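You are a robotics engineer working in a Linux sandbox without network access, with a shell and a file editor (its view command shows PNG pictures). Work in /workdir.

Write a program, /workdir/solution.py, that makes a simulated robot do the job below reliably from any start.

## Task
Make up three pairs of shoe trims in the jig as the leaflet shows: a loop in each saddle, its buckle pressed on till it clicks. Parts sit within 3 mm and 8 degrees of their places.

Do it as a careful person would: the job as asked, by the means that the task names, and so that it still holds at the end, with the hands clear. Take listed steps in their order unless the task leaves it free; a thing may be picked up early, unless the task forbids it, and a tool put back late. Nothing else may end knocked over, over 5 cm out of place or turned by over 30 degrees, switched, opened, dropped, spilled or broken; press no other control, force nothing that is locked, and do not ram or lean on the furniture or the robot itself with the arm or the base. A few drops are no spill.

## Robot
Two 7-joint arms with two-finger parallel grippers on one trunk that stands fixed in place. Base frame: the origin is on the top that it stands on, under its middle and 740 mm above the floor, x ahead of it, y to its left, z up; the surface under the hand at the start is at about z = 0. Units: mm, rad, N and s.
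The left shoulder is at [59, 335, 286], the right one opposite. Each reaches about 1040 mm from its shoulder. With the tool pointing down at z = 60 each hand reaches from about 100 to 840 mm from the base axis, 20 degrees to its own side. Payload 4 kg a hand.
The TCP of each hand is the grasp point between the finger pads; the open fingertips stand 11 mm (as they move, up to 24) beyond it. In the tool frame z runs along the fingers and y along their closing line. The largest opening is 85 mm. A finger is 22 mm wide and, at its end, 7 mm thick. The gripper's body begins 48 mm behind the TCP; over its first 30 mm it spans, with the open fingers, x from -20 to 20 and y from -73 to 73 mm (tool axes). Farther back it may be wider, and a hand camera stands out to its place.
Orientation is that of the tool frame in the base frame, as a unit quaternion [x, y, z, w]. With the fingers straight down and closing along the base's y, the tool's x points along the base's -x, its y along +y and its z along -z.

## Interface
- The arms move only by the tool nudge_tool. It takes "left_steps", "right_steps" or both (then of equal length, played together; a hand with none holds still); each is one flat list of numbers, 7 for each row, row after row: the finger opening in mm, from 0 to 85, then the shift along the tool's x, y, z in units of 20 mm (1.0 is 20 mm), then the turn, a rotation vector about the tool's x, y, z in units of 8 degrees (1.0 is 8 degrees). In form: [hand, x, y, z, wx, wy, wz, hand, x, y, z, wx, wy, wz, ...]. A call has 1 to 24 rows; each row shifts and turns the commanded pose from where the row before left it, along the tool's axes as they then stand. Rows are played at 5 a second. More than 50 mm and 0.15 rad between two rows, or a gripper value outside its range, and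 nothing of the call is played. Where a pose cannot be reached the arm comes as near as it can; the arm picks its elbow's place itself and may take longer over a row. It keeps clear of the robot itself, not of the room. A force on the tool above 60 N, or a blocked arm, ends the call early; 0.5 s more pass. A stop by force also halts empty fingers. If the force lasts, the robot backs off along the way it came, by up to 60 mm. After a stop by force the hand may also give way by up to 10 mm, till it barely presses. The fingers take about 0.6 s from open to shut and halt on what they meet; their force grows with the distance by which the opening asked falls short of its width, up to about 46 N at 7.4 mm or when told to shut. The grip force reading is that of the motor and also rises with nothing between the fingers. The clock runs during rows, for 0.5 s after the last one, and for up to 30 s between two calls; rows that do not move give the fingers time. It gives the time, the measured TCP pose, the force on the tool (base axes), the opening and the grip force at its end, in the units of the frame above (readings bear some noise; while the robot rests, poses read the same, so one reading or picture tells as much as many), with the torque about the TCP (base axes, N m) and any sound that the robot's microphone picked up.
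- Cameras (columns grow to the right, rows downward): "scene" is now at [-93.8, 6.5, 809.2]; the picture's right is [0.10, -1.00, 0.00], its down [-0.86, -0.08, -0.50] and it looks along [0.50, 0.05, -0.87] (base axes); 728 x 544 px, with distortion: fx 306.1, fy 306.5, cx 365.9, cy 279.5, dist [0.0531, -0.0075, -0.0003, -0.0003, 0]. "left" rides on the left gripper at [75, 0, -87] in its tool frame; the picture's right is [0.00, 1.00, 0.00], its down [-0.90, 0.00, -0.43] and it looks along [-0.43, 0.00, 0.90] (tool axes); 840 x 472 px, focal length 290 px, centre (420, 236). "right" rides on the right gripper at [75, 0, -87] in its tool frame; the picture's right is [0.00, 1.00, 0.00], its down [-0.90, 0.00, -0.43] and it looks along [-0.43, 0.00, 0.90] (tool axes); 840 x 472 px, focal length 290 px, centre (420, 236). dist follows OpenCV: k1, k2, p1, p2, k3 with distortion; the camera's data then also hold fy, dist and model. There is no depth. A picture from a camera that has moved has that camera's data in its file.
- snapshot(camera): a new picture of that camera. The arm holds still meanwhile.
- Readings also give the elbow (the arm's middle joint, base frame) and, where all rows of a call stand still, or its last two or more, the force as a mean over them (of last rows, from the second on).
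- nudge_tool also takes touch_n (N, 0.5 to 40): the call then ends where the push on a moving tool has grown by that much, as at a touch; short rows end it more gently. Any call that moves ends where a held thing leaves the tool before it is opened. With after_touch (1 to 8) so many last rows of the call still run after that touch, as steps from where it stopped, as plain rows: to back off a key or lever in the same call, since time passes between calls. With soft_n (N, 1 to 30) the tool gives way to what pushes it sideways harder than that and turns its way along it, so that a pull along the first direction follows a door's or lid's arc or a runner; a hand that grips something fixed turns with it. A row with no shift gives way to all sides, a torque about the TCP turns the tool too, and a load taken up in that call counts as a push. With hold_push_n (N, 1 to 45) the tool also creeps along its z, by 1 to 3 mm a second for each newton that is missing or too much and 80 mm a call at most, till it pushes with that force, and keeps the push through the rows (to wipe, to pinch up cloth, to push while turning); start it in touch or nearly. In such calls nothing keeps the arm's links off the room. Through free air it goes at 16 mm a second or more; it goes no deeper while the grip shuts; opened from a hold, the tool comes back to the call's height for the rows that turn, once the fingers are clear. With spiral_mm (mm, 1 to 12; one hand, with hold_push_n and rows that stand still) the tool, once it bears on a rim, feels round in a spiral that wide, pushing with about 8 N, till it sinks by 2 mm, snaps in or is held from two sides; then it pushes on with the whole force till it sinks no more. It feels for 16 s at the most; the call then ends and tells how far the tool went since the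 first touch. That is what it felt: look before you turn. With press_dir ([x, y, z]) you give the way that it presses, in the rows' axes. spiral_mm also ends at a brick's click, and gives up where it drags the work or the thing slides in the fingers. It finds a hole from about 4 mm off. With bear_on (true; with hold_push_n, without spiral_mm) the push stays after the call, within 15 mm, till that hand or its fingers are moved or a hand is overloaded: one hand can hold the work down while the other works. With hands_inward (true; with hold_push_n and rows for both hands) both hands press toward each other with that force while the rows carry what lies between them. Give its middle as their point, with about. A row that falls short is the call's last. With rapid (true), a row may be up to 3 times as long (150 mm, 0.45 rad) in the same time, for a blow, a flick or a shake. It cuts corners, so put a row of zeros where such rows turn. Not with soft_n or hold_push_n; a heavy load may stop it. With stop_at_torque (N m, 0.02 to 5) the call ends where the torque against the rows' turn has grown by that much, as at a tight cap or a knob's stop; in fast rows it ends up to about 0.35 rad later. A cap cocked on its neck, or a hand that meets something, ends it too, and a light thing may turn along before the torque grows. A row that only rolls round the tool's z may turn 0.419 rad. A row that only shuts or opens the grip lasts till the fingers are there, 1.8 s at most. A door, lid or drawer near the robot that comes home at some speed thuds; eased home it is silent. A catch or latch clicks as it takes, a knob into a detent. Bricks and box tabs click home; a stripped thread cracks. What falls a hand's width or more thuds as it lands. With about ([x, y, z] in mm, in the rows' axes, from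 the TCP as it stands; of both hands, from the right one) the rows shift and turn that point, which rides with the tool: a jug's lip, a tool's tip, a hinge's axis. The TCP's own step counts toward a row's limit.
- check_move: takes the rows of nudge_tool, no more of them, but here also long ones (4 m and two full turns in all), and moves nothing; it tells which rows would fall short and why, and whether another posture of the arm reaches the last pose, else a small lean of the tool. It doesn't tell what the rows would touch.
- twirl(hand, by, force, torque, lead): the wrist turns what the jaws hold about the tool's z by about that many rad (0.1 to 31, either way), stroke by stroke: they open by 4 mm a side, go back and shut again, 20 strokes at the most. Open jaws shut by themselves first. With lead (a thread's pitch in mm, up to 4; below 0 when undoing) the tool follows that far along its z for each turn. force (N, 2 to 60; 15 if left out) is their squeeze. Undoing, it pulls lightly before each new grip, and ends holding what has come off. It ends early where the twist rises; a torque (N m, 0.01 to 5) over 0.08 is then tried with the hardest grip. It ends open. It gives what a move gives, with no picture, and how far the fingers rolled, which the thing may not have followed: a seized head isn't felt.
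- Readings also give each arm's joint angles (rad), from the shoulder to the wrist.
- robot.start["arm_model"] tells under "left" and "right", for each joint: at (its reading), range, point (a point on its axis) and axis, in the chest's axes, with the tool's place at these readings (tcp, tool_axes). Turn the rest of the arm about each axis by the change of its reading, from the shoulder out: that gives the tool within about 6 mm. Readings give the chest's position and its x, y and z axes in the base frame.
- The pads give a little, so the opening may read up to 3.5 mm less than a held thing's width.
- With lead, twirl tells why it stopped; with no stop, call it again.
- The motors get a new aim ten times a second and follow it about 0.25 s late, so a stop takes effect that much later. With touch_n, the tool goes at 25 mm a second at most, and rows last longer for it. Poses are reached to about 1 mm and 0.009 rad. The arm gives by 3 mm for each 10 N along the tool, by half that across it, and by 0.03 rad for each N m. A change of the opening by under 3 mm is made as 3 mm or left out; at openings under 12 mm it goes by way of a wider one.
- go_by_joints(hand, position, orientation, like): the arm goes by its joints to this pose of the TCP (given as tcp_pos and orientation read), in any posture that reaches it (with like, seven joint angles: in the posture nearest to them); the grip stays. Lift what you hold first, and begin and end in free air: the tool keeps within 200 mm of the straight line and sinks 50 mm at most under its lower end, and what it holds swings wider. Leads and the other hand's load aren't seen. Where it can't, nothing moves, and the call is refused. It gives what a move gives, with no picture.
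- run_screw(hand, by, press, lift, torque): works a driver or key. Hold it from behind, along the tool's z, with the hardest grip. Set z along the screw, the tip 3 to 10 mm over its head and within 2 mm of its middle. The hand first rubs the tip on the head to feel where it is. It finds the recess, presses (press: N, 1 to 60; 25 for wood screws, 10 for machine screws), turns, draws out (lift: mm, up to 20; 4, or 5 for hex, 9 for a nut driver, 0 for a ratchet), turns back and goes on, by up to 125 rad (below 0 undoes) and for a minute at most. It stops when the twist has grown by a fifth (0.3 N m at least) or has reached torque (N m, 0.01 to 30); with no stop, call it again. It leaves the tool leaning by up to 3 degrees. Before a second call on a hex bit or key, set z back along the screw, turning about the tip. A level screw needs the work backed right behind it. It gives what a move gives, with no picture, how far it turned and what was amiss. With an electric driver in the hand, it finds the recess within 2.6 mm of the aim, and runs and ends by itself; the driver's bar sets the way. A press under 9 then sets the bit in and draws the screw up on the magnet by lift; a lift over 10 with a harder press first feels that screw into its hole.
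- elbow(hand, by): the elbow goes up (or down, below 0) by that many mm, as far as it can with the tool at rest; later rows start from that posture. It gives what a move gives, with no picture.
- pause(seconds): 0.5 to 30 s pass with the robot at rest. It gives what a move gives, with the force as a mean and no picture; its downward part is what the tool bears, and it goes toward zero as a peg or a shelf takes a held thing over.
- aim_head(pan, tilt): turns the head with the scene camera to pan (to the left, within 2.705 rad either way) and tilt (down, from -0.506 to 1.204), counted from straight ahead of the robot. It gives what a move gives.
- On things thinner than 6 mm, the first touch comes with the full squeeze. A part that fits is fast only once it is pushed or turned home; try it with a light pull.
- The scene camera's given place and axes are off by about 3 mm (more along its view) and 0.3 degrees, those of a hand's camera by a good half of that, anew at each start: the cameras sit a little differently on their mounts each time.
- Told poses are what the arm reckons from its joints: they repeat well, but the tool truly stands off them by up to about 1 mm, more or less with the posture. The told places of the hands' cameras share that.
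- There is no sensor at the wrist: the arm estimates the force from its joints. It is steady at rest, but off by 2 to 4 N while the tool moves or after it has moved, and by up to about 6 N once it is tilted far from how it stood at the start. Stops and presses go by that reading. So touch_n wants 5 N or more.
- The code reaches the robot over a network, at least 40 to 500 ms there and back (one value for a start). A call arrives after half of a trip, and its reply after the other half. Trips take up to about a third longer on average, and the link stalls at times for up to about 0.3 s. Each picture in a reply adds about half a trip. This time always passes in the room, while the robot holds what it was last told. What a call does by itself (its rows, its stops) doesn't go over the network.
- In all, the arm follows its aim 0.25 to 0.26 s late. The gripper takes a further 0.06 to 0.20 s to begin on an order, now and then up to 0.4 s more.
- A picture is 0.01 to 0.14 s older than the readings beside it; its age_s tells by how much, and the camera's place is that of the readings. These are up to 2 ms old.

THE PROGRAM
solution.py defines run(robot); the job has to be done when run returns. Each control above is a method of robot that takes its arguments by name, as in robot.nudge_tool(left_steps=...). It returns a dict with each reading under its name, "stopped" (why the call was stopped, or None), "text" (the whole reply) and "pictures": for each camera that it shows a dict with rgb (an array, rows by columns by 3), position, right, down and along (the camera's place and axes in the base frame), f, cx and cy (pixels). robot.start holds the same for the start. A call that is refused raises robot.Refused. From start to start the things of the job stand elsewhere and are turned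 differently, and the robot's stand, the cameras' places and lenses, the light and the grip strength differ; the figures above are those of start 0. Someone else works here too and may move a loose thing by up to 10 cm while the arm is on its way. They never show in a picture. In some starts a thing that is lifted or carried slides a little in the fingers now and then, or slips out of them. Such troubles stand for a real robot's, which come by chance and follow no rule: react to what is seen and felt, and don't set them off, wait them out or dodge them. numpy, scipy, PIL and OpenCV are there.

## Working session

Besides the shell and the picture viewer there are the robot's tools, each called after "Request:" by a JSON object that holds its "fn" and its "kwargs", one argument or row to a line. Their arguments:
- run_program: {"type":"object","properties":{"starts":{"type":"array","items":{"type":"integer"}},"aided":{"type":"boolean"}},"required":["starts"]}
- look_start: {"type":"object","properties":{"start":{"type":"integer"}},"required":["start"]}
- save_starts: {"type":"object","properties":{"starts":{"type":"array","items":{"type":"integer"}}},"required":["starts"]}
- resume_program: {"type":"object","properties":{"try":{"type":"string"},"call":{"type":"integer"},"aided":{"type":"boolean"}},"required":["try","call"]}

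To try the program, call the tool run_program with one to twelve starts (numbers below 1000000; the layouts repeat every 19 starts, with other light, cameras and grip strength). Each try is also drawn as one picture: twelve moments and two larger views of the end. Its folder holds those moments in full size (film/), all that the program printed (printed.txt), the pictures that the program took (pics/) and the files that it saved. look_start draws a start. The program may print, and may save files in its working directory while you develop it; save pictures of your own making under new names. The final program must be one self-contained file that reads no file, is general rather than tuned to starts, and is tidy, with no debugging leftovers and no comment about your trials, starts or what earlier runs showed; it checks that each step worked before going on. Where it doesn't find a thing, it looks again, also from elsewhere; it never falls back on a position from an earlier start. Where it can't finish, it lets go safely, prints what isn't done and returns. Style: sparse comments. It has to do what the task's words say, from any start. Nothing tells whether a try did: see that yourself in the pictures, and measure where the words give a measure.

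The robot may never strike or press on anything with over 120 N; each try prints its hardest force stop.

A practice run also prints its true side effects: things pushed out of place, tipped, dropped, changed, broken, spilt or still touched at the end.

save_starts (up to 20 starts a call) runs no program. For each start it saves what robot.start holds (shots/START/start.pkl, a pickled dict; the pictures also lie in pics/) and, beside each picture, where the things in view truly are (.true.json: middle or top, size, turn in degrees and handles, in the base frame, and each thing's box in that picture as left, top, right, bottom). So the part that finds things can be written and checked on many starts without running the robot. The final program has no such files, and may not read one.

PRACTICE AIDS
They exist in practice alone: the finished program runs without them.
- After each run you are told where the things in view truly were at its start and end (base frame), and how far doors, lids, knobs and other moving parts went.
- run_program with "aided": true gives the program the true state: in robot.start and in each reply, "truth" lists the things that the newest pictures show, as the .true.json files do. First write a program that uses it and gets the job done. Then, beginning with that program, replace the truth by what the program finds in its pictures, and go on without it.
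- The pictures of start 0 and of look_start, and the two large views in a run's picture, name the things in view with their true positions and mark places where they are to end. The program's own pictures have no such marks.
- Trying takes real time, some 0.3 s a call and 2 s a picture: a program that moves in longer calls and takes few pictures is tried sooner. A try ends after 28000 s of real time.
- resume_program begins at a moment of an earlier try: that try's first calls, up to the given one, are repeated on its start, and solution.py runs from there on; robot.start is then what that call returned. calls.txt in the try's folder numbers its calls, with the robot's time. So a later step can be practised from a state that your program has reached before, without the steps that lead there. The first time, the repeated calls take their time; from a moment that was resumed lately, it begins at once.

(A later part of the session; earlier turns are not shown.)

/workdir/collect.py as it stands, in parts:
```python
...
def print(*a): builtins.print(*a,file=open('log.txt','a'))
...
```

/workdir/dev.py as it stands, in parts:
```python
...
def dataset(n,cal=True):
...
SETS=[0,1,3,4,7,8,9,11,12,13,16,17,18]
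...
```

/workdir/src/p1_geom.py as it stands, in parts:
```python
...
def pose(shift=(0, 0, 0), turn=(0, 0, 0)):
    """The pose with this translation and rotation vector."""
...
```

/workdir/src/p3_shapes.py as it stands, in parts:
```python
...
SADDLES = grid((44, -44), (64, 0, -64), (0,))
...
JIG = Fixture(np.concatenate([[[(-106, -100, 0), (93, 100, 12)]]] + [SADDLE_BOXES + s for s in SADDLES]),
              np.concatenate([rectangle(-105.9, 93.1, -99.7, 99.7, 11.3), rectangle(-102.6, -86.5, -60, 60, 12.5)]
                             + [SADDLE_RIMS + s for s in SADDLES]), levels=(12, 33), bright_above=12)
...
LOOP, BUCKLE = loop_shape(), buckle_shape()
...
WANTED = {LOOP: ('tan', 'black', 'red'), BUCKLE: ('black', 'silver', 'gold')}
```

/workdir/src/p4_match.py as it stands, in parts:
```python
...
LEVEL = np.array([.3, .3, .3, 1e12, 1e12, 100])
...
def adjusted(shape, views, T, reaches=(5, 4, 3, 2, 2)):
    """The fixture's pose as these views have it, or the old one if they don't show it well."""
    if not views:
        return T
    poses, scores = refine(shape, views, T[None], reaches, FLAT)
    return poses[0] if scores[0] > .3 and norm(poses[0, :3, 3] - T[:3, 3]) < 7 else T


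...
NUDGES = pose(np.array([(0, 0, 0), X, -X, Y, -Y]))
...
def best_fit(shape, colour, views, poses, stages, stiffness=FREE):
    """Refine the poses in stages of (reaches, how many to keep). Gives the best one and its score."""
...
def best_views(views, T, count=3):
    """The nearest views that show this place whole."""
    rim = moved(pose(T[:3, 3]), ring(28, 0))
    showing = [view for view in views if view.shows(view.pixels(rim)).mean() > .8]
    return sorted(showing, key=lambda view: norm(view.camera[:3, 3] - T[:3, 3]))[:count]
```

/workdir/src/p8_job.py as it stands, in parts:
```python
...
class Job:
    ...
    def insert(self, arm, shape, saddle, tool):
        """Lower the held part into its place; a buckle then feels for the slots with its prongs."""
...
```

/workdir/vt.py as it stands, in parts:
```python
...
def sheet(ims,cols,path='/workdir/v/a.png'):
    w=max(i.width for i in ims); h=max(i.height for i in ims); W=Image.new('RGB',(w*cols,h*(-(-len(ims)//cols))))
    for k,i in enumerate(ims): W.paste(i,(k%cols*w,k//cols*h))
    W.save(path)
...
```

```bash
cd /workdir; ./lg 023_start0 140 174 12; echo ...; ./lg 023_start0 407 900 400 | grep -v "held\|inspect.*0\.[0-9]\|deliver True\|lower\|sank and" | head -90
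```

```text
 #140 inspect left 0.95 [368.6 329.9 6.1] y0.1 t0.5 err [0.6 -0.1 0.1] 0.1 tilt 0
 #149 FAIL pick 1208 left [368.6 329.8 26.4] y0.1 t179.5 at [368.7 329.3 98.4] w 42.1
 #149 pick False
#149 t282 choose black loop [368.6 329.9 6.1] y0.1 t0.5
 #154 inspect left False
 #154 pick None
...
 #418 pick left w29 lean 0
 #427 laid [140. -60. 4.7] y150.0 t0.0
 #427 deliver False
#427 t803 choose silver buckle [298.9 -262.5 21.2] y170.8 t0.0
 #440 pick right w29 lean 0
 #447 insert True [0.1 -1.1 1.2] w 28.9
 #453 sits True buckle 1 [0.3 -0.1 1.9] y-0.2 t4.1
 #461  30 stopped: None heard: snap
 #463 press True
#463 t881 choose gold buckle [212.4 -247.9 22.7] y169.9 t0.0
 #475 pick right w29 lean 18
 #482 laid [420. -340. 7.2] y150.0 t0.0
 #482 deliver False
#482 t916 choose gold buckle [290.6 -322.3 22.7] y172.6 t0.0
 #494 pick right w29 lean 6
 #501 laid [320. -420. 4.7] y150.0 t0.0
 #501 deliver False
#501 t949 choose gold buckle [420. -340. 7.2] y150.0 t0.0
 #514 pick right w29 lean 0
 #521 laid [420. -340. 4.7] y150.0 t0.0
 #521 deliver False
#521 t980 choose gold buckle [320. -420. 4.7] y150.0 t0.0
 #535 pick right w29 lean 0
 #542 laid [320. -420. 4.7] y150.0 t0.0
 #542 deliver False
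#542 t1011 choose gold buckle [320. -420. 4.7] y150.0 t0.0
 #556 pick right w29 lean 0
 #563 laid [320. -420. 4.7] y150.0 t0.0
 #563 deliver False
#563 t1042 choose gold buckle [320. -420. 4.7] y150.0 t0.0
 #577 pick right w29 lean 0
 #584 laid [320. -420. 4.7] y150.0 t0.0
 #584 deliver False
#584 t1073 choose gold buckle [320. -420. 4.7] y150.0 t0.0
 #598 pick right w29 lean 0
 #605 laid [320. -420. 4.7] y150.0 t0.0
 #605 deliver False
#605 t1104 choose gold buckle [320. -420. 4.7] y150.0 t0.0
 #619 pick right w29 lean 0
 #626 laid [320. -420. 4.7] y150.0 t0.0
 #626 deliver False
#626 t1135 choose gold buckle [320. -420. 4.7] y150.0 t0.0
 #640 pick right w29 lean 0
 #647 laid [320. -420. 4.7] y150.0 t0.0
 #647 deliver False
#647 t1167 choose gold buckle [320. -420. 4.7] y150.0 t0.0
 #661 pick right w29 lean 0
 #668 laid [320. -420. 4.7] y150.0 t0.0
 #668 deliver False
#668 t1198 choose gold buckle [320. -420. 4.7] y150.0 t0.0
 #682 pick right w29 lean 0
 #689 laid [320. -420. 4.7] y150.0 t0.0
 #689 deliver False
#689 t1227 choose gold buckle [320. -420. 4.7] y150.0 t0.0
 #703 pick right w29 lean 0
 #710 laid [320. -420. 4.7] y150.0 t0.0
 #710 deliver False
#710 t1258 choose black buckle [311.6 -204.1 22.7] y165.9 t0.0
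 #722 pick right w29 lean 0
 #729 insert True [-1.8 0.3 1.2] w 28.9
 #735 sits True buckle 3 [-0.7 0.3 0.2] y0.6 t0.0
 #743  30 stopped: None heard: snap
 #745 press True
#745 t1330 choose silver buckle [140. -60. 4.7] y150.0 t0.0
 #759 pick right w29 lean 0
 #766 insert True [-0.9 -0.9 1.1] w 28.9
 #772 sits True buckle 4 [-0.2 -0. 0.6] y-0.4 t0.0
 #781  38 stopped: None heard: snap
 #783 press True
#783 t1408 choose gold buckle [320. -420. 4.7] y150.0 t0.0
 #796 pick right w29 lean 0
 #803 insert True [0.9 -1.7 0.9] w 28.9
 #809 sits True buckle 5 [0.4 0. 0.5] y0.3 t0.0
 #817  30 stopped: None heard: snap
 #819 press True
 #825 sits True buckle 0 [0.4 -0.1 0.9] y0.4 t0.0
 #825 sits True buckle 1 [-0.2 -0. 0.4] y-0.2 t0.0
 #825 sits True buckle 3 [-0.3 -0.6 0.9] y0.6 t0.0
 #825 sits True buckle 4 [-0.4 0.2 0.8] y-0.4 t0.0
 #825 sits True buckle 5 [-0.4 0.1 0.5] y0.4 t0.0
 #825 sits True loop 2 [-0. 0.1 0.2] y0.1 t0.8
#825 t1492 AUDIT missing [('buckle', 2)]
#825 t1492 choose gold buckle [420. -340. 4.7] y150.0 t0.0
 #837 pick right w29 lean 0
 #844 laid [420. -340. 4.7] y150.0 t0.0
 #844 deliver False
#844 t1528 choose gold buckle [420. -340. 4.7] y150.0 t0.0
 #858 pick right w29 lean 0
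 #865 laid [420. -340. 4.7] y150.0 t0.0
 #865 deliver False
```

```bash
cd /workdir; ./lg 023_start0 407 427 400 ; echo; ./lg 023_start4 0 420 400 | grep -v "held w\|deliver True\|lower\|sank and\|sits True\|insert True\|pick False" | head -80; grep "60 N" runs/023_start4/log.txt | cut -c1-100
```

```text
 #410 inspect left 0.55 [224.5 -188.1 22.7] y169.2 t0.0 err [0.5 0.9 -0.3] -0.8 tilt 0
 #418 pick left w29 lean 0
 #419 held w28.9  [-0.1 0.4 21.2] pitch -0.1 roll 0.1 | was  [-0.3 0.1 21.2] pitch -0.1 roll 0.1 err [0.1 0.2 1. ] -2.2 tilt 0
 #421 held w28.9  [0.7 -0.6 20.3] pitch -0.8 roll 0.1 | was  [-0.1 0.4 21.2] pitch -0.1 roll 0.1 err [-0.5 -0.6 1.5] -1.2 tilt 0
 #425 lower h 1.4 [140.6 -59.8 24.9] y150.8 t179.2 off [0.1 0.2] F [-2.3, -1.2, 0.7]
 #427 laid [140. -60. 4.7] y150.0 t0.0
 #427 deliver False
#427 t803 choose silver buckle [298.9 -262.5 21.2] y170.8 t0.0

#38 t70 SURVEY 2 rests; gold b 0.64 [329 -157 23]; black b 0.60 [335 -217 23]; red l 0.84 [225 382 16]; red l 0.83 [321 404 16]; gold b 0.56 [425 -208
#38 t70 choose tan loop [406.6 392.5 15.7] y14.7 t17.8
 #43 inspect left 0.88 [406.5 392.6 15.6] y14.6 t18.0 err [0.5 0.6 0.6] -0.4 tilt 17
 #51 pick left w29 lean 18
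 #63 inspect left 0.82 [355. 164.5 32.9] y-0.1 t2.2 err [0. 0.5 0.9] -0.1 tilt 0
#63 t132 choose black loop [182.2 315. 13.2] y112.1 t12.7
 #69 inspect right 0.96 [180.9 314.6 13.3] y111.9 t13.1 err [-1.1 -0.4 0.3] -0.1 tilt 13
 #78 pick right w29 lean 17
 REFUSED 81 go_by_joints [362.9 99.1 118.6] it found no way there; nothing moved
 #81 FAIL deliver 1284 right [362.9 99.1 52.3] y-179.9 t156.1 at [231.6 375.6 179.8] w 26.5
 #92 inspect right 0.79 [352.6 99.4 32.8] y0.1 t1.8 err [-2.4 -0.6 0.8] 0.1 tilt 0
#92 t187 choose red loop [321.3 404.2 16.5] y46.5 t8.7
 #98 inspect left 0.90 [320. 403.3 15.6] y49.6 t9.2 err [1. 0.3 -0.4] -0.4 tilt 9
 #107   6 (left hand): the held thing left the tool; the commanded pose is now the measured one 
 #107 pick left w66 lean 10
 #109 deliver False
#130 t247 SURVEY 2 rests; gold b 0.74 [425 -207 22]; gold b 0.68 [329 -157 23]; black b 0.59 [412 -89 23]; red l 0.85 [222 381 15]; red l 0.82 [323 40
#130 t247 choose red loop [221.6 380.6 15.4] y10.6 t8.0
 #134 inspect right 0.93 [220.2 380.1 15.5] y10.8 t8.1 err [-0.8 -0.9 0.5] -0.2 tilt 8
 #142 pick right w66 lean 5
 #149 laid [140. 60. 10.2] y60.0 t0.0
 #149 deliver False
#149 t295 choose red loop [323.4 404.9 14.8] y65.5 t6.6
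 #155 inspect left 0.92 [323.4 405.1 15.1] y65.5 t6.6 err [0.4 0.1 0.1] -0.5 tilt 6
 #163 pick left w66 lean 7
 #170 laid [440. 300. 8.9] y90.0 t0.0
 #170 deliver False
#170 t335 choose red loop [140. 60. 10.2] y60.0 t0.0
 #174 inspect left 0.94 [141.4 60.9 5.8] y60.1 t0.1 err [0.4 -0.1 -0.2] 0.1 tilt 0
 #182 pick left w29 lean 0
 #194 inspect left 0.77 [354.9 35.7 34. ] y0.6 t5.6 err [-0.1 -0.3 2. ] 0.6 tilt 0
#194 t373 choose tan loop [377.6 164.2 28.6] y0.3 t31.0
 #198 inspect left 0.87 [355.9 164.3 36.9] y0.1 t0.2 err [0.9 0.3 4.9] 0.1 tilt 0
 #202 FAIL pick 1198 left [355.8 164.2 61.5] y-179.9 t179.8 at [355.6 164.3 98. ] w 43.2
#202 t383 choose tan loop [355.9 164.3 36.9] y0.1 t0.2
 #206 inspect left 0.90 [355.8 164.1 37.1] y0.1 t1.4 err [0.8 0.1 5.1] 0.1 tilt 0
 #215 FAIL pick 1208 left [347.3 164.1 61.4] y0.1 t175.4 at [344.3 163.8 99. ] w 41.9
#215 t407 choose tan loop [355.8 164.1 37.1] y0.1 t1.4
 #219 inspect left 0.84 [356.2 164.1 35.3] y0.2 t1.1 err [1.2 0.1 3.3] 0.2 tilt 0
 #219 pick None
#219 t411 choose tan loop [356.2 164.1 35.3] y0.2 t1.1
 #223 inspect left 0.86 [356. 164.2 35.7] y0.3 t1.3 err [1. 0.2 3.7] 0.3 tilt 0
 #228 FAIL pick 1198 left [356.5 163.9 60.3] y0.3 t178.7 at [357.1 163.6 98.7] w 41.9
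#228 t422 choose tan loop [356. 164.2 35.7] y0.3 t1.3
 #232 inspect left 0.83 [355.2 164.1 34.9] y-0.1 t2.1 err [0.2 0.1 2.9] -0.1 tilt 0
 #232 pick None
#232 t427 choose tan loop [355.2 164.1 34.9] y-0.1 t2.1
 #236 inspect left 0.80 [354.9 164.3 35.2] y0.4 t1.8 err [-0.1 0.3 3.2] 0.4 tilt 0
 #236 pick None
#236 t433 choose tan loop [173.3 176.1 13.3] y35.0 t13.2
 #241 inspect right 0.91 [172.8 176. 13.3] y35.2 t13.8 err [-1.2 -0. 1.3] 0.2 tilt 12
 #249 pick right w29 lean 14
 #261 inspect right 0.86 [266.2 163.3 32.1] y-0.0 t0.9 err [-0.8 -0.7 0.1] -0.0 tilt 0
#261 t472 choose black loop [168.1 -23.4 5.8] y15.3 t0.5
 #267 inspect left 0.85 [168.7 -23. 6.6] y15.5 t2.0 err [0.7 -0. 0.6] 0.5 tilt 0
 #276 pick left w29 lean 2
 #288 inspect left 0.81 [268.2 100. 32.4] y-0.1 t0.6 err [1.2 0. 0.4] -0.1 tilt 0
#288 t521 choose red loop [440. 300. 8.9] y90.0 t0.0
 #293 inspect left 0.94 [440.8 298.7 5.8] y89.8 t0.2 err [0.8 -0.3 -0.2] -0.2 tilt 0
 #301 pick left w29 lean 0
 #313 inspect left 0.84 [266.3 35.9 32.6] y-0.1 t1.5 err [-0.7 -0.1 0.6] -0.1 tilt 0
 #321 inspect left 0.88 [356.7 163.9 33.4] y0.3 t2.4 err [1.7 -0.1 1.4] 0.3 tilt 0
 #321 inspect left 0.80 [356. 100. 32.] y0.0 t0.5 err [1. -0. 0.] 0.0 tilt 0
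 #321 inspect left 0.86 [356. 35.9 32. ] y0.2 t1.3 err [1. -0.1 0. ] 0.2 tilt 0
 #321 inspect left 0.89 [266.9 163.7 33.5] y-0.6 t3.0 err [-0.1 -0.3 1.5] -0.6 tilt 0
 #321 inspect left 0.73 [265.2 100.3 33.1] y-0.0 t2.3 err [-1.8 0.3 1.1] -0.0 tilt 0
 #321 sits False loop 4 [-2.3 0. 1.1] y0.1 t2.3
 #325 inspect left 0.78 [266.7 100.1 34.1] y-0.4 t3.9 err [-0.3 0.1 2.1] -0.4 tilt 0
 #325 inspect left 0.80 [265.2 36.3 32.6] y-0.3 t1.4 err [-1.8 0.3 0.6] -0.3 tilt 0
 #325 sits False loop 5 [-2.3 0.1 0.6] y-0.2 t1.4
 #329 inspect left 0.87 [266.3 36. 32.8] y-0.2 t1.8 err [-0.7 0. 0.8] -0.2 tilt 0
#329 t587 AUDIT missing [('buckle', 0), ('buckle', 1), ('buckle', 2), ('buckle', 3), ('buckle', 4), ('buckle', 5)]
#329 t587 choose black buckle [411.9 -88.6 22.7] y5.7 t0.0
 #334 inspect right 0.61 [412.4 -87.9 22.7] y5.0 t0.0 err [-1.6 0.1 -0.3] -0.0 tilt 0
 #343 pick right w29 lean 0
 #350 laid [200. -100. 4.7] y30.0 t0.0
 #350 deliver False
#350 t625 choose black buckle [334.9 -217.1 22.7] y4.3 t0.0
 #354 inspect right 0.57 [335.4 -217. 22.7] y3.6 t0.0 err [-1.6 -1. -0.3] -0.4 tilt 0
 #362 pick right w29 lean 0
   #674 nudge_tool 10 stopped: stopped in row 3 (left hand): the force on the tool passed its limit 
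```

```bash
cd /workdir; ./lg 023_start4 660 700 30; ./al 023_start4 671 677; ./al 023_start4 104 107;  ./al 023_start4 139 142; ./al 023_start4 160 163; grep -h "insert.*w 28\|snap" runs/023_start*/log.txt | cut -c1-70
```

```text
 #667 pick left w29 lean 0
 #668 held w28.8  [0.5 -0.1 21.4] pitch 0.1 roll 0.1 | was  [0.2 0.2 21.4] pitch 0.1 roll 0.1 err [0.6 -0. -0.4] 0.0 tilt 1
 #670 held w28.8  [0.4 0.1 21.4] pitch 0.1 roll 0.1 | was  [0.5 -0.1 21.4] pitch 0.1 roll 0.1 err [0.3 0.3 -0. ] 0.2 tilt 1
 #673 lower h 1.8 [268. 163.9 59.3] y-180.0 t179.8 off [0.2 0.1] F [-0.2, -0.3, 2.7]
 #674  10  3 (left hand): the force on the tool passed its limit at 60 N (the readings are from after the stop); the commanded pose is now the mea 
 #674 insert True [-2.6 1.7 1.2] w 28.8
 #676 deliver True
 #680 inspect left 0.60 [267.6 163.9 40. ] y179.0 t0.0 err [0.6 -0.1 1. ] 0.0 tilt 0
 #680 sits True buckle 3 [-0.3 -0.2 2. ] y179.1 t0.0
 #685 lower h -1.2 [267.9 164.1 65.7] y-90.1 t180.0 off [0.2 -0.9] F [1.2, -1.3, 7.5]
 #688  30 stopped: None heard: snap
 #690 press True
#690 t1149 choose silver buckle [418.1 -148.1 22.7] y5.7 t0.0
 #696 inspect right 0.51 [418.6 -148.1 22.7] y7.2 t0.0 err [-1.4 -1.1 -0.3] 0.2 tilt 0
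672 nudge l [267.8,163.6,72.7] F [0.8,-1.7,0.8] w 28.8 63.4 16.0 touch_n: 15 
673 nudge l [268.2,164.0,61.1] F [-0.2,-0.3,2.7] w 28.8 62.5 16.0 touch_n: 6 TOUCH
674 nudge l [265.4,165.6,60.5] F [0.5,-1.8,4.2] w 28.8 63.0 16.0 hold_push_n: 10,spiral_mm: 4 the force on the tool passed its lim
675 nudge l [265.4,166.7,59.4] F [0.8,0.6,1.4] w 40.0 0.0 40.0 
676 nudge l [265.0,166.9,99.3] F [0.1,2.1,-1.1] w 40.0 0.0 40.0 
677 go_by l [316.0,191.8,122.0] F [0.8,-0.8,0.4] w 40.0 0.1 
104 nudge l [320.2,408.6,50.4] F [1.4,-0.4,0.1] w 79.2 0.1 78.6 touch_n: 15 
105 nudge l [319.8,405.1,25.6] F [1.2,-1.0,0.8] w 79.2 0.1 78.6 touch_n: 6 
106 nudge l [319.9,405.1,25.4] F [0.7,-0.5,0.5] w 61.6 15.6 59.599999999999994 
107 nudge l [320.0,409.9,87.7] F [1.5,-0.1,0.4] w 59.6 0.1 59.599999999999994 the held thing left the tool; the commanded pose is 
139 nudge r [222.1,376.5,51.7] F [0.0,-0.7,1.6] w 79.2 0.0 78.6 touch_n: 15 
140 nudge r [221.0,378.6,27.0] F [1.4,-1.5,1.1] w 78.8 0.0 78.6 touch_n: 6 
141 nudge r [221.1,378.8,27.8] F [1.4,-1.5,1.6] w 62.5 10.0 59.599999999999994 
142 nudge r [222.8,376.1,97.7] F [1.6,-0.4,0.3] w 62.5 9.6 59.599999999999994 
160 nudge l [324.7,409.0,49.8] F [-0.2,0.1,1.2] w 78.5 0.1 78.6 touch_n: 15 
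161 nudge l [323.4,405.7,24.9] F [1.1,0.6,1.3] w 78.5 0.1 78.6 touch_n: 6 
162 nudge l [323.5,406.5,25.6] F [1.0,-0.4,3.4] w 61.9 10.4 59.599999999999994 
163 nudge l [325.8,410.6,99.3] F [0.3,-1.1,0.0] w 61.9 9.6 59.599999999999994 
  #364 insert True [2.  0.2 1.5] w 28.9
   #377 nudge_tool 22 stopped: None heard: snap
  #447 insert True [ 0.1 -1.1  1.2] w 28.9
   #461 nudge_tool 30 stopped: None heard: snap
  #729 insert True [-1.8  0.3  1.2] w 28.9
   #743 nudge_tool 30 stopped: None heard: snap
  #766 insert True [-0.9 -0.9  1.1] w 28.9
   #781 nudge_tool 38 stopped: None heard: snap
  #803 insert True [ 0.9 -1.7  0.9] w 28.9
   #817 nudge_tool 30 stopped: None heard: snap
  #599 insert True [ 1.1 -1.   1.2] w 28.8
   #612 nudge_tool 22 stopped: None heard: snap
  #635 insert True [ 0.  -0.5  1. ] w 28.8
   #650 nudge_tool 38 stopped: None heard: snap
  #674 insert True [-2.6  1.7  1.2] w 28.8
   #688 nudge_tool 30 stopped: None heard: snap
  #732 insert False [ 0.1  0.5 -2.6] w 28.8
  #738 insert False [ 0.3 -0.3 -2.5] w 28.8
  #744 insert False [ 0.2 -0.1 -2.5] w 28.8
  #750 insert False [ 0.2  0.  -3.3] w 28.8
  #756 insert False [ 0.2  0.3 -2.6] w 28.8
  #762 insert False [-0.4  0.  -2.8] w 28.8
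  #790 insert True [-0.5 -2.3 -0. ] w 28.8
   #805 nudge_tool 30 stopped: None heard: snap
  #828 insert True [ 0.8 -1.1  1.7] w 28.8
   #844 nudge_tool 38 stopped: None heard: snap
```

```bash
cd /workdir; ./lg 023_start4 700 792 60 170| grep -v "insert False" | head -40; grep -h -B1 "spiral" runs/023_start*/all.txt | grep -v "^--" | sed 's/, /,/g' | cut -c1-50 | paste - - 
```

```text
 #705 pick right w29 lean 0
 #706 held w28.8  [1.3 0.4 20. ] pitch -2.0 roll -0.1 | was  [0.1 -0.2 21.2] pitch 0.0 roll -0.1 err [-1. -1. 1.6] -0.1 tilt 0
 #710 lower h 1.5 [199.3 -100. 24.9] y30.4 t178.0 off [0.2 0.5] F [1.6, -0.1, 2.2]
 #712 laid [200. -100. 4.9] y30.0 t0.0
 #712 deliver False
#712 t1185 choose silver buckle [200. -100. 4.9] y30.0 t0.0
 #717 inspect right 0.55 [199.3 -100. 4.7] y30.1 t0.0 err [-0.7 -1. -0.3] 0.1 tilt 0
 #726 pick right w29 lean 0
 #727 held w28.8  [-3.1 -0.5 27.3] pitch 4.6 roll 0.0 | was  [0.1 -0.2 21.6] pitch 0.1 roll -0.1 err [-4.8 -2.5 -5.8] -0.6 tilt 1
 #729 held w28.8  [-2.2 -0.2 27.9] pitch 6.3 roll 0.1 | was  [-3.1 -0.5 27.3] pitch 4.6 roll 0.0 err [-3.6 -0.3 -6.9] 1.4 tilt 5
 #732 lower h -2.6 [265.4 99.5 65.9] y-1.6 t173.7 off [0.1 0.5] F [-0.4, 0.0, 3.5]
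 #735 held w28.8  [-2.5 -0. 27.8] pitch 6.3 roll 0.1 | was  [-2.2 -0.2 27.9] pitch 6.3 roll 0.1 err [-2.8 -0.4 -6.6] 1.2 tilt 6
 #738 lower h -2.5 [265.4 99.6 65.9] y-1.7 t173.7 off [0.3 -0.3] F [0.8, 1.9, 2.2]
 #741 held w28.8  [-2.5 -0. 27.8] pitch 6.3 roll 0.1 | was  [-2.5 -0. 27.8] pitch 6.3 roll 0.1 err [-3.1 -0.3 -7.1] 1.2 tilt 6
 #744 lower h -2.5 [266.7 99.6 65.9] y-1.6 t173.7 off [0.2 -0.1] F [0.8, -1.1, 1.1]
 #747 held w28.8  [-2.2 0.1 27.9] pitch 6.3 roll 0.1 | was  [-2.5 -0. 27.8] pitch 6.3 roll 0.1 err [-3.3 -0.1 -7. ] 1.3 tilt 6
 #750 lower h -3.3 [263.9 99.6 65.9] y-1.8 t173.7 off [0.2 0. ] F [0.4, -1.3, 2.9]
 #753 held w28.8  [-2.6 0.1 27.8] pitch 6.3 roll 0.1 | was  [-2.2 0.1 27.9] pitch 6.3 roll 0.1 err [-3. -0.3 -6.3] 2.0 tilt 6
 #756 lower h -2.6 [265.5 101.1 65.9] y-2.0 t173.7 off [0.2 0.3] F [-1.3, 0.7, 3.1]
 #759 held w28.8  [-2.7 0.2 27.8] pitch 6.3 roll 0.1 | was  [-2.6 0.1 27.8] pitch 6.3 roll 0.1 err [-3.1 -0.4 -6.5] 2.1 tilt 6
 #762 lower h -2.8 [265.8 98.2 65.9] y-2.0 t173.7 off [-0.4 0. ] F [0.7, -1.2, 3.7]
 #767 lower h -3.1 [199.9 -99.6 32.6] y-31.9 t173.7 off [-0.2 -0.8] F [1.3, -0.4, 3.8]
 #769 laid [200. -100. 4.7] y-30.0 t0.0
 #769 deliver False
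#769 t1255 choose silver buckle [200. -100. 4.7] y-30.0 t0.0
 #774 inspect right 0.48 [200. -103.4 4.7] y148.4 t0.0 err [-1. -0.4 -0.3] 0.4 tilt 0
 #783 pick right w29 lean 0
 #784 held w28.8  [-3.8 0.8 27.5] pitch 4.6 roll -0.2 | was  [0.2 -0.2 20.9] pitch -0.3 roll -0.0 err [-5.2 1.7 -6.6] 1.7 tilt 1
 #786 held w28.8  [0.1 0.6 21.9] pitch 0.6 roll -0.1 | was  [-3.8 0.8 27.5] pitch 4.6 roll -0.2 err [-1.4 -0.5 -1.4] 1.0 tilt 5
 #789 lower h 1.4 [265.5 100.2 59.9] y-1.3 t179.4 off [-0.2 0. ] F [-0.2, -1.3, 3.2]
 #790  10  3 (right hand): it sank and bears again, or is held from two sides; the commanded pose is now the measured one 
 #790 insert True [-0.5 -2.3 -0. ] w 28.8
 #792 deliver True
363 nudge l [355.1,63.7,60.6] F [-2.0,0.8,-0.2] w 	364 nudge l [356.9,64.0,60.6] F [-0.6,1.5,0.6] w 2
446 nudge r [354.2,-0.3,60.1] F [-0.2,-1.0,2.5] w 	447 nudge r [354.8,-1.3,59.8] F [-0.7,-0.2,12.8] w
728 nudge r [266.3,63.3,60.3] F [-0.9,-1.8,1.5] w 	729 nudge r [264.4,64.0,60.2] F [2.1,-3.9,10.5] w 
765 nudge r [265.5,-1.0,60.9] F [0.8,-0.8,3.7] w 2	766 nudge r [264.4,-1.5,60.4] F [2.3,0.3,12.6] w 2
802 nudge r [263.9,-63.9,60.8] F [0.4,-2.9,3.7] w 	803 nudge r [264.7,-66.1,60.5] F [0.7,7.3,8.0] w 2
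598 nudge r [355.2,100.0,61.6] F [1.1,-1.9,4.1] w 	599 nudge r [355.8,98.5,60.3] F [1.8,4.0,6.7] w 28
634 nudge r [354.1,35.6,60.4] F [1.4,-0.7,3.0] w 2	635 nudge r [353.9,34.8,60.3] F [3.1,4.4,6.0] w 28
673 nudge l [268.2,164.0,61.1] F [-0.2,-0.3,2.7] w	674 nudge l [265.4,165.6,60.5] F [0.5,-1.8,4.2] w 
789 nudge r [265.3,100.2,61.3] F [-0.2,-1.3,3.2] w	790 nudge r [265.0,97.9,59.9] F [1.7,-0.9,1.7] w 2
827 nudge r [265.8,35.7,61.6] F [-0.6,-0.1,3.5] w 	828 nudge r [266.1,34.5,60.9] F [-0.7,0.3,1.7] w 2
```

```bash
cd /workdir; python - <<'E'
from vt import *
sheet([Image.open(f'runs/023_start4/c{n:04d}_held.png').resize((400,400),Image.BICUBIC) for n in (706,727,729,786,668,670)],3)
E
```

```text
(no output)
```

View /workdir/v/a.png

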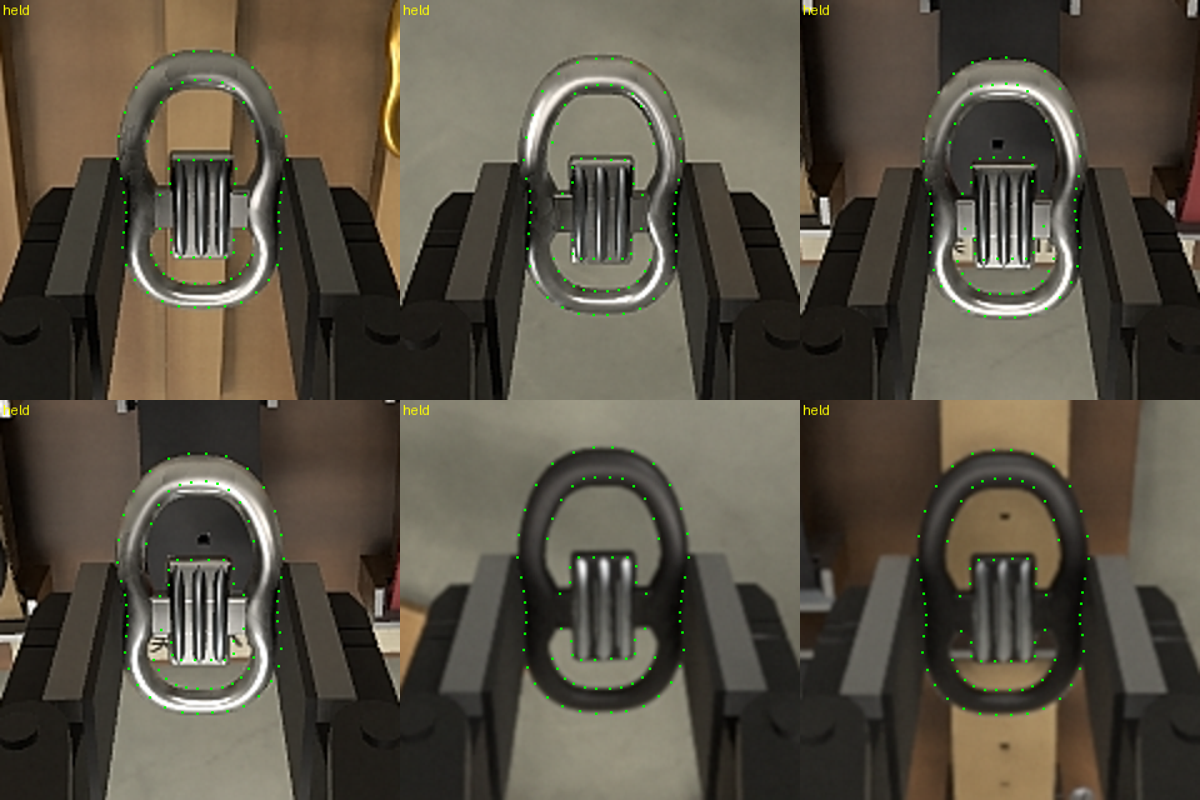

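```bash
cd /workdir; grep -rho "passed its limit at [0-9]* N" runs/*/*.txt | sort | uniq -c; head -c 600 runs/023_start4/calls.txt; grep "^674" runs/023_start4/calls.txt | cut -c1-600; grep "^ *674" runs/023_start4/calls.txt | cut -c1-600
```

```text
     13 passed its limit at 60 N
1 4.9 s go_by_joints
2 10.1 s go_by_joints
3 10.1 s snapshot
4 13.0 s go_by_joints
5 13.1 s snapshot
6 17.6 s go_by_joints
7 17.7 s snapshot
8 20.4 s go_by_joints
9 20.4 s snapshot
10 24.4 s go_by_joints
11 24.5 s snapshot
12 26.8 s go_by_joints
13 26.8 s snapshot
14 29.0 s go_by_joints
15 29.1 s snapshot
16 31.2 s go_by_joints
17 31.3 s snapshot
18 34.2 s go_by_joints
19 34.2 s snapshot
20 37.7 s go_by_joints
21 37.7 s snapshot
22 40.1 s go_by_joints
23 44.9 s go_by_joints
24 45.0 s snapshot
25 47.7 s go_by_joints
26 47.8 s snapshot
27 54.3 s go_by_joints
28 54.4 s snapshot
29 58.4 s go_by_jo674 1125.7 s nudge_tool
674 1125.7 s nudge_tool
```

```bash
cd /workdir; cat > /tmp/e1.py <<'E'
import sys; sys.path.insert(0,'/workdir')
from dev import *
for n in SETS:
    d=dataset(n); out=[]
    for arm in ('left','right'):
        V=[v for v in d['cal'] if v.arm==arm]
        jig=adjusted(JIG,V,d['jig'])
        for shape in (LOOP,BUCKLE):
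          best={}
          for s in range(6):
            seat=jig@pose(SADDLES[s]+Z*shape.seat); c=WANTED[shape][s%3]
            T,sc=best_fit(shape,c,best_views(V,seat,2),seat@NUDGES,(((4,3,3,2,2),1),),LEVEL)
            best[c]=max(best.get(c,0),sc)
          out+=list(best.values())
    print(n,np.array(out))
E
python /tmp/e1.py
```

```text
0 [0.02 0.05 0.   0.02 0.13 0.   0.02 0.09 0.   0.04 0.14 0.  ]
1 [0.   0.09 0.   0.06 0.08 0.   0.   0.11 0.   0.05 0.07 0.  ]
3 [0.   0.08 0.   0.07 0.08 0.   0.   0.09 0.   0.07 0.06 0.  ]
4 [0.   0.09 0.   0.03 0.04 0.   0.   0.06 0.   0.04 0.06 0.  ]
7 [0.   0.08 0.   0.04 0.07 0.   0.   0.08 0.   0.04 0.07 0.  ]
8 [0.   0.05 0.   0.04 0.05 0.   0.   0.06 0.   0.05 0.09 0.  ]
9 [0.   0.09 0.   0.04 0.06 0.   0.   0.08 0.   0.05 0.07 0.  ]
11 [0.   0.08 0.   0.04 0.06 0.   0.   0.09 0.   0.11 0.07 0.  ]
12 [0.   0.07 0.   0.04 0.08 0.   0.   0.05 0.   0.04 0.06 0.  ]
13 [0.   0.18 0.   0.04 0.06 0.   0.   0.06 0.   0.04 0.07 0.  ]
16 [0.   0.06 0.   0.03 0.06 0.   0.   0.06 0.   0.05 0.06 0.  ]
17 [0.   0.07 0.   0.03 0.06 0.   0.   0.09 0.   0.04 0.08 0.  ]
18 [0.   0.05 0.02 0.04 0.06 0.   0.   0.07 0.   0.05 0.05 0.  ]
```

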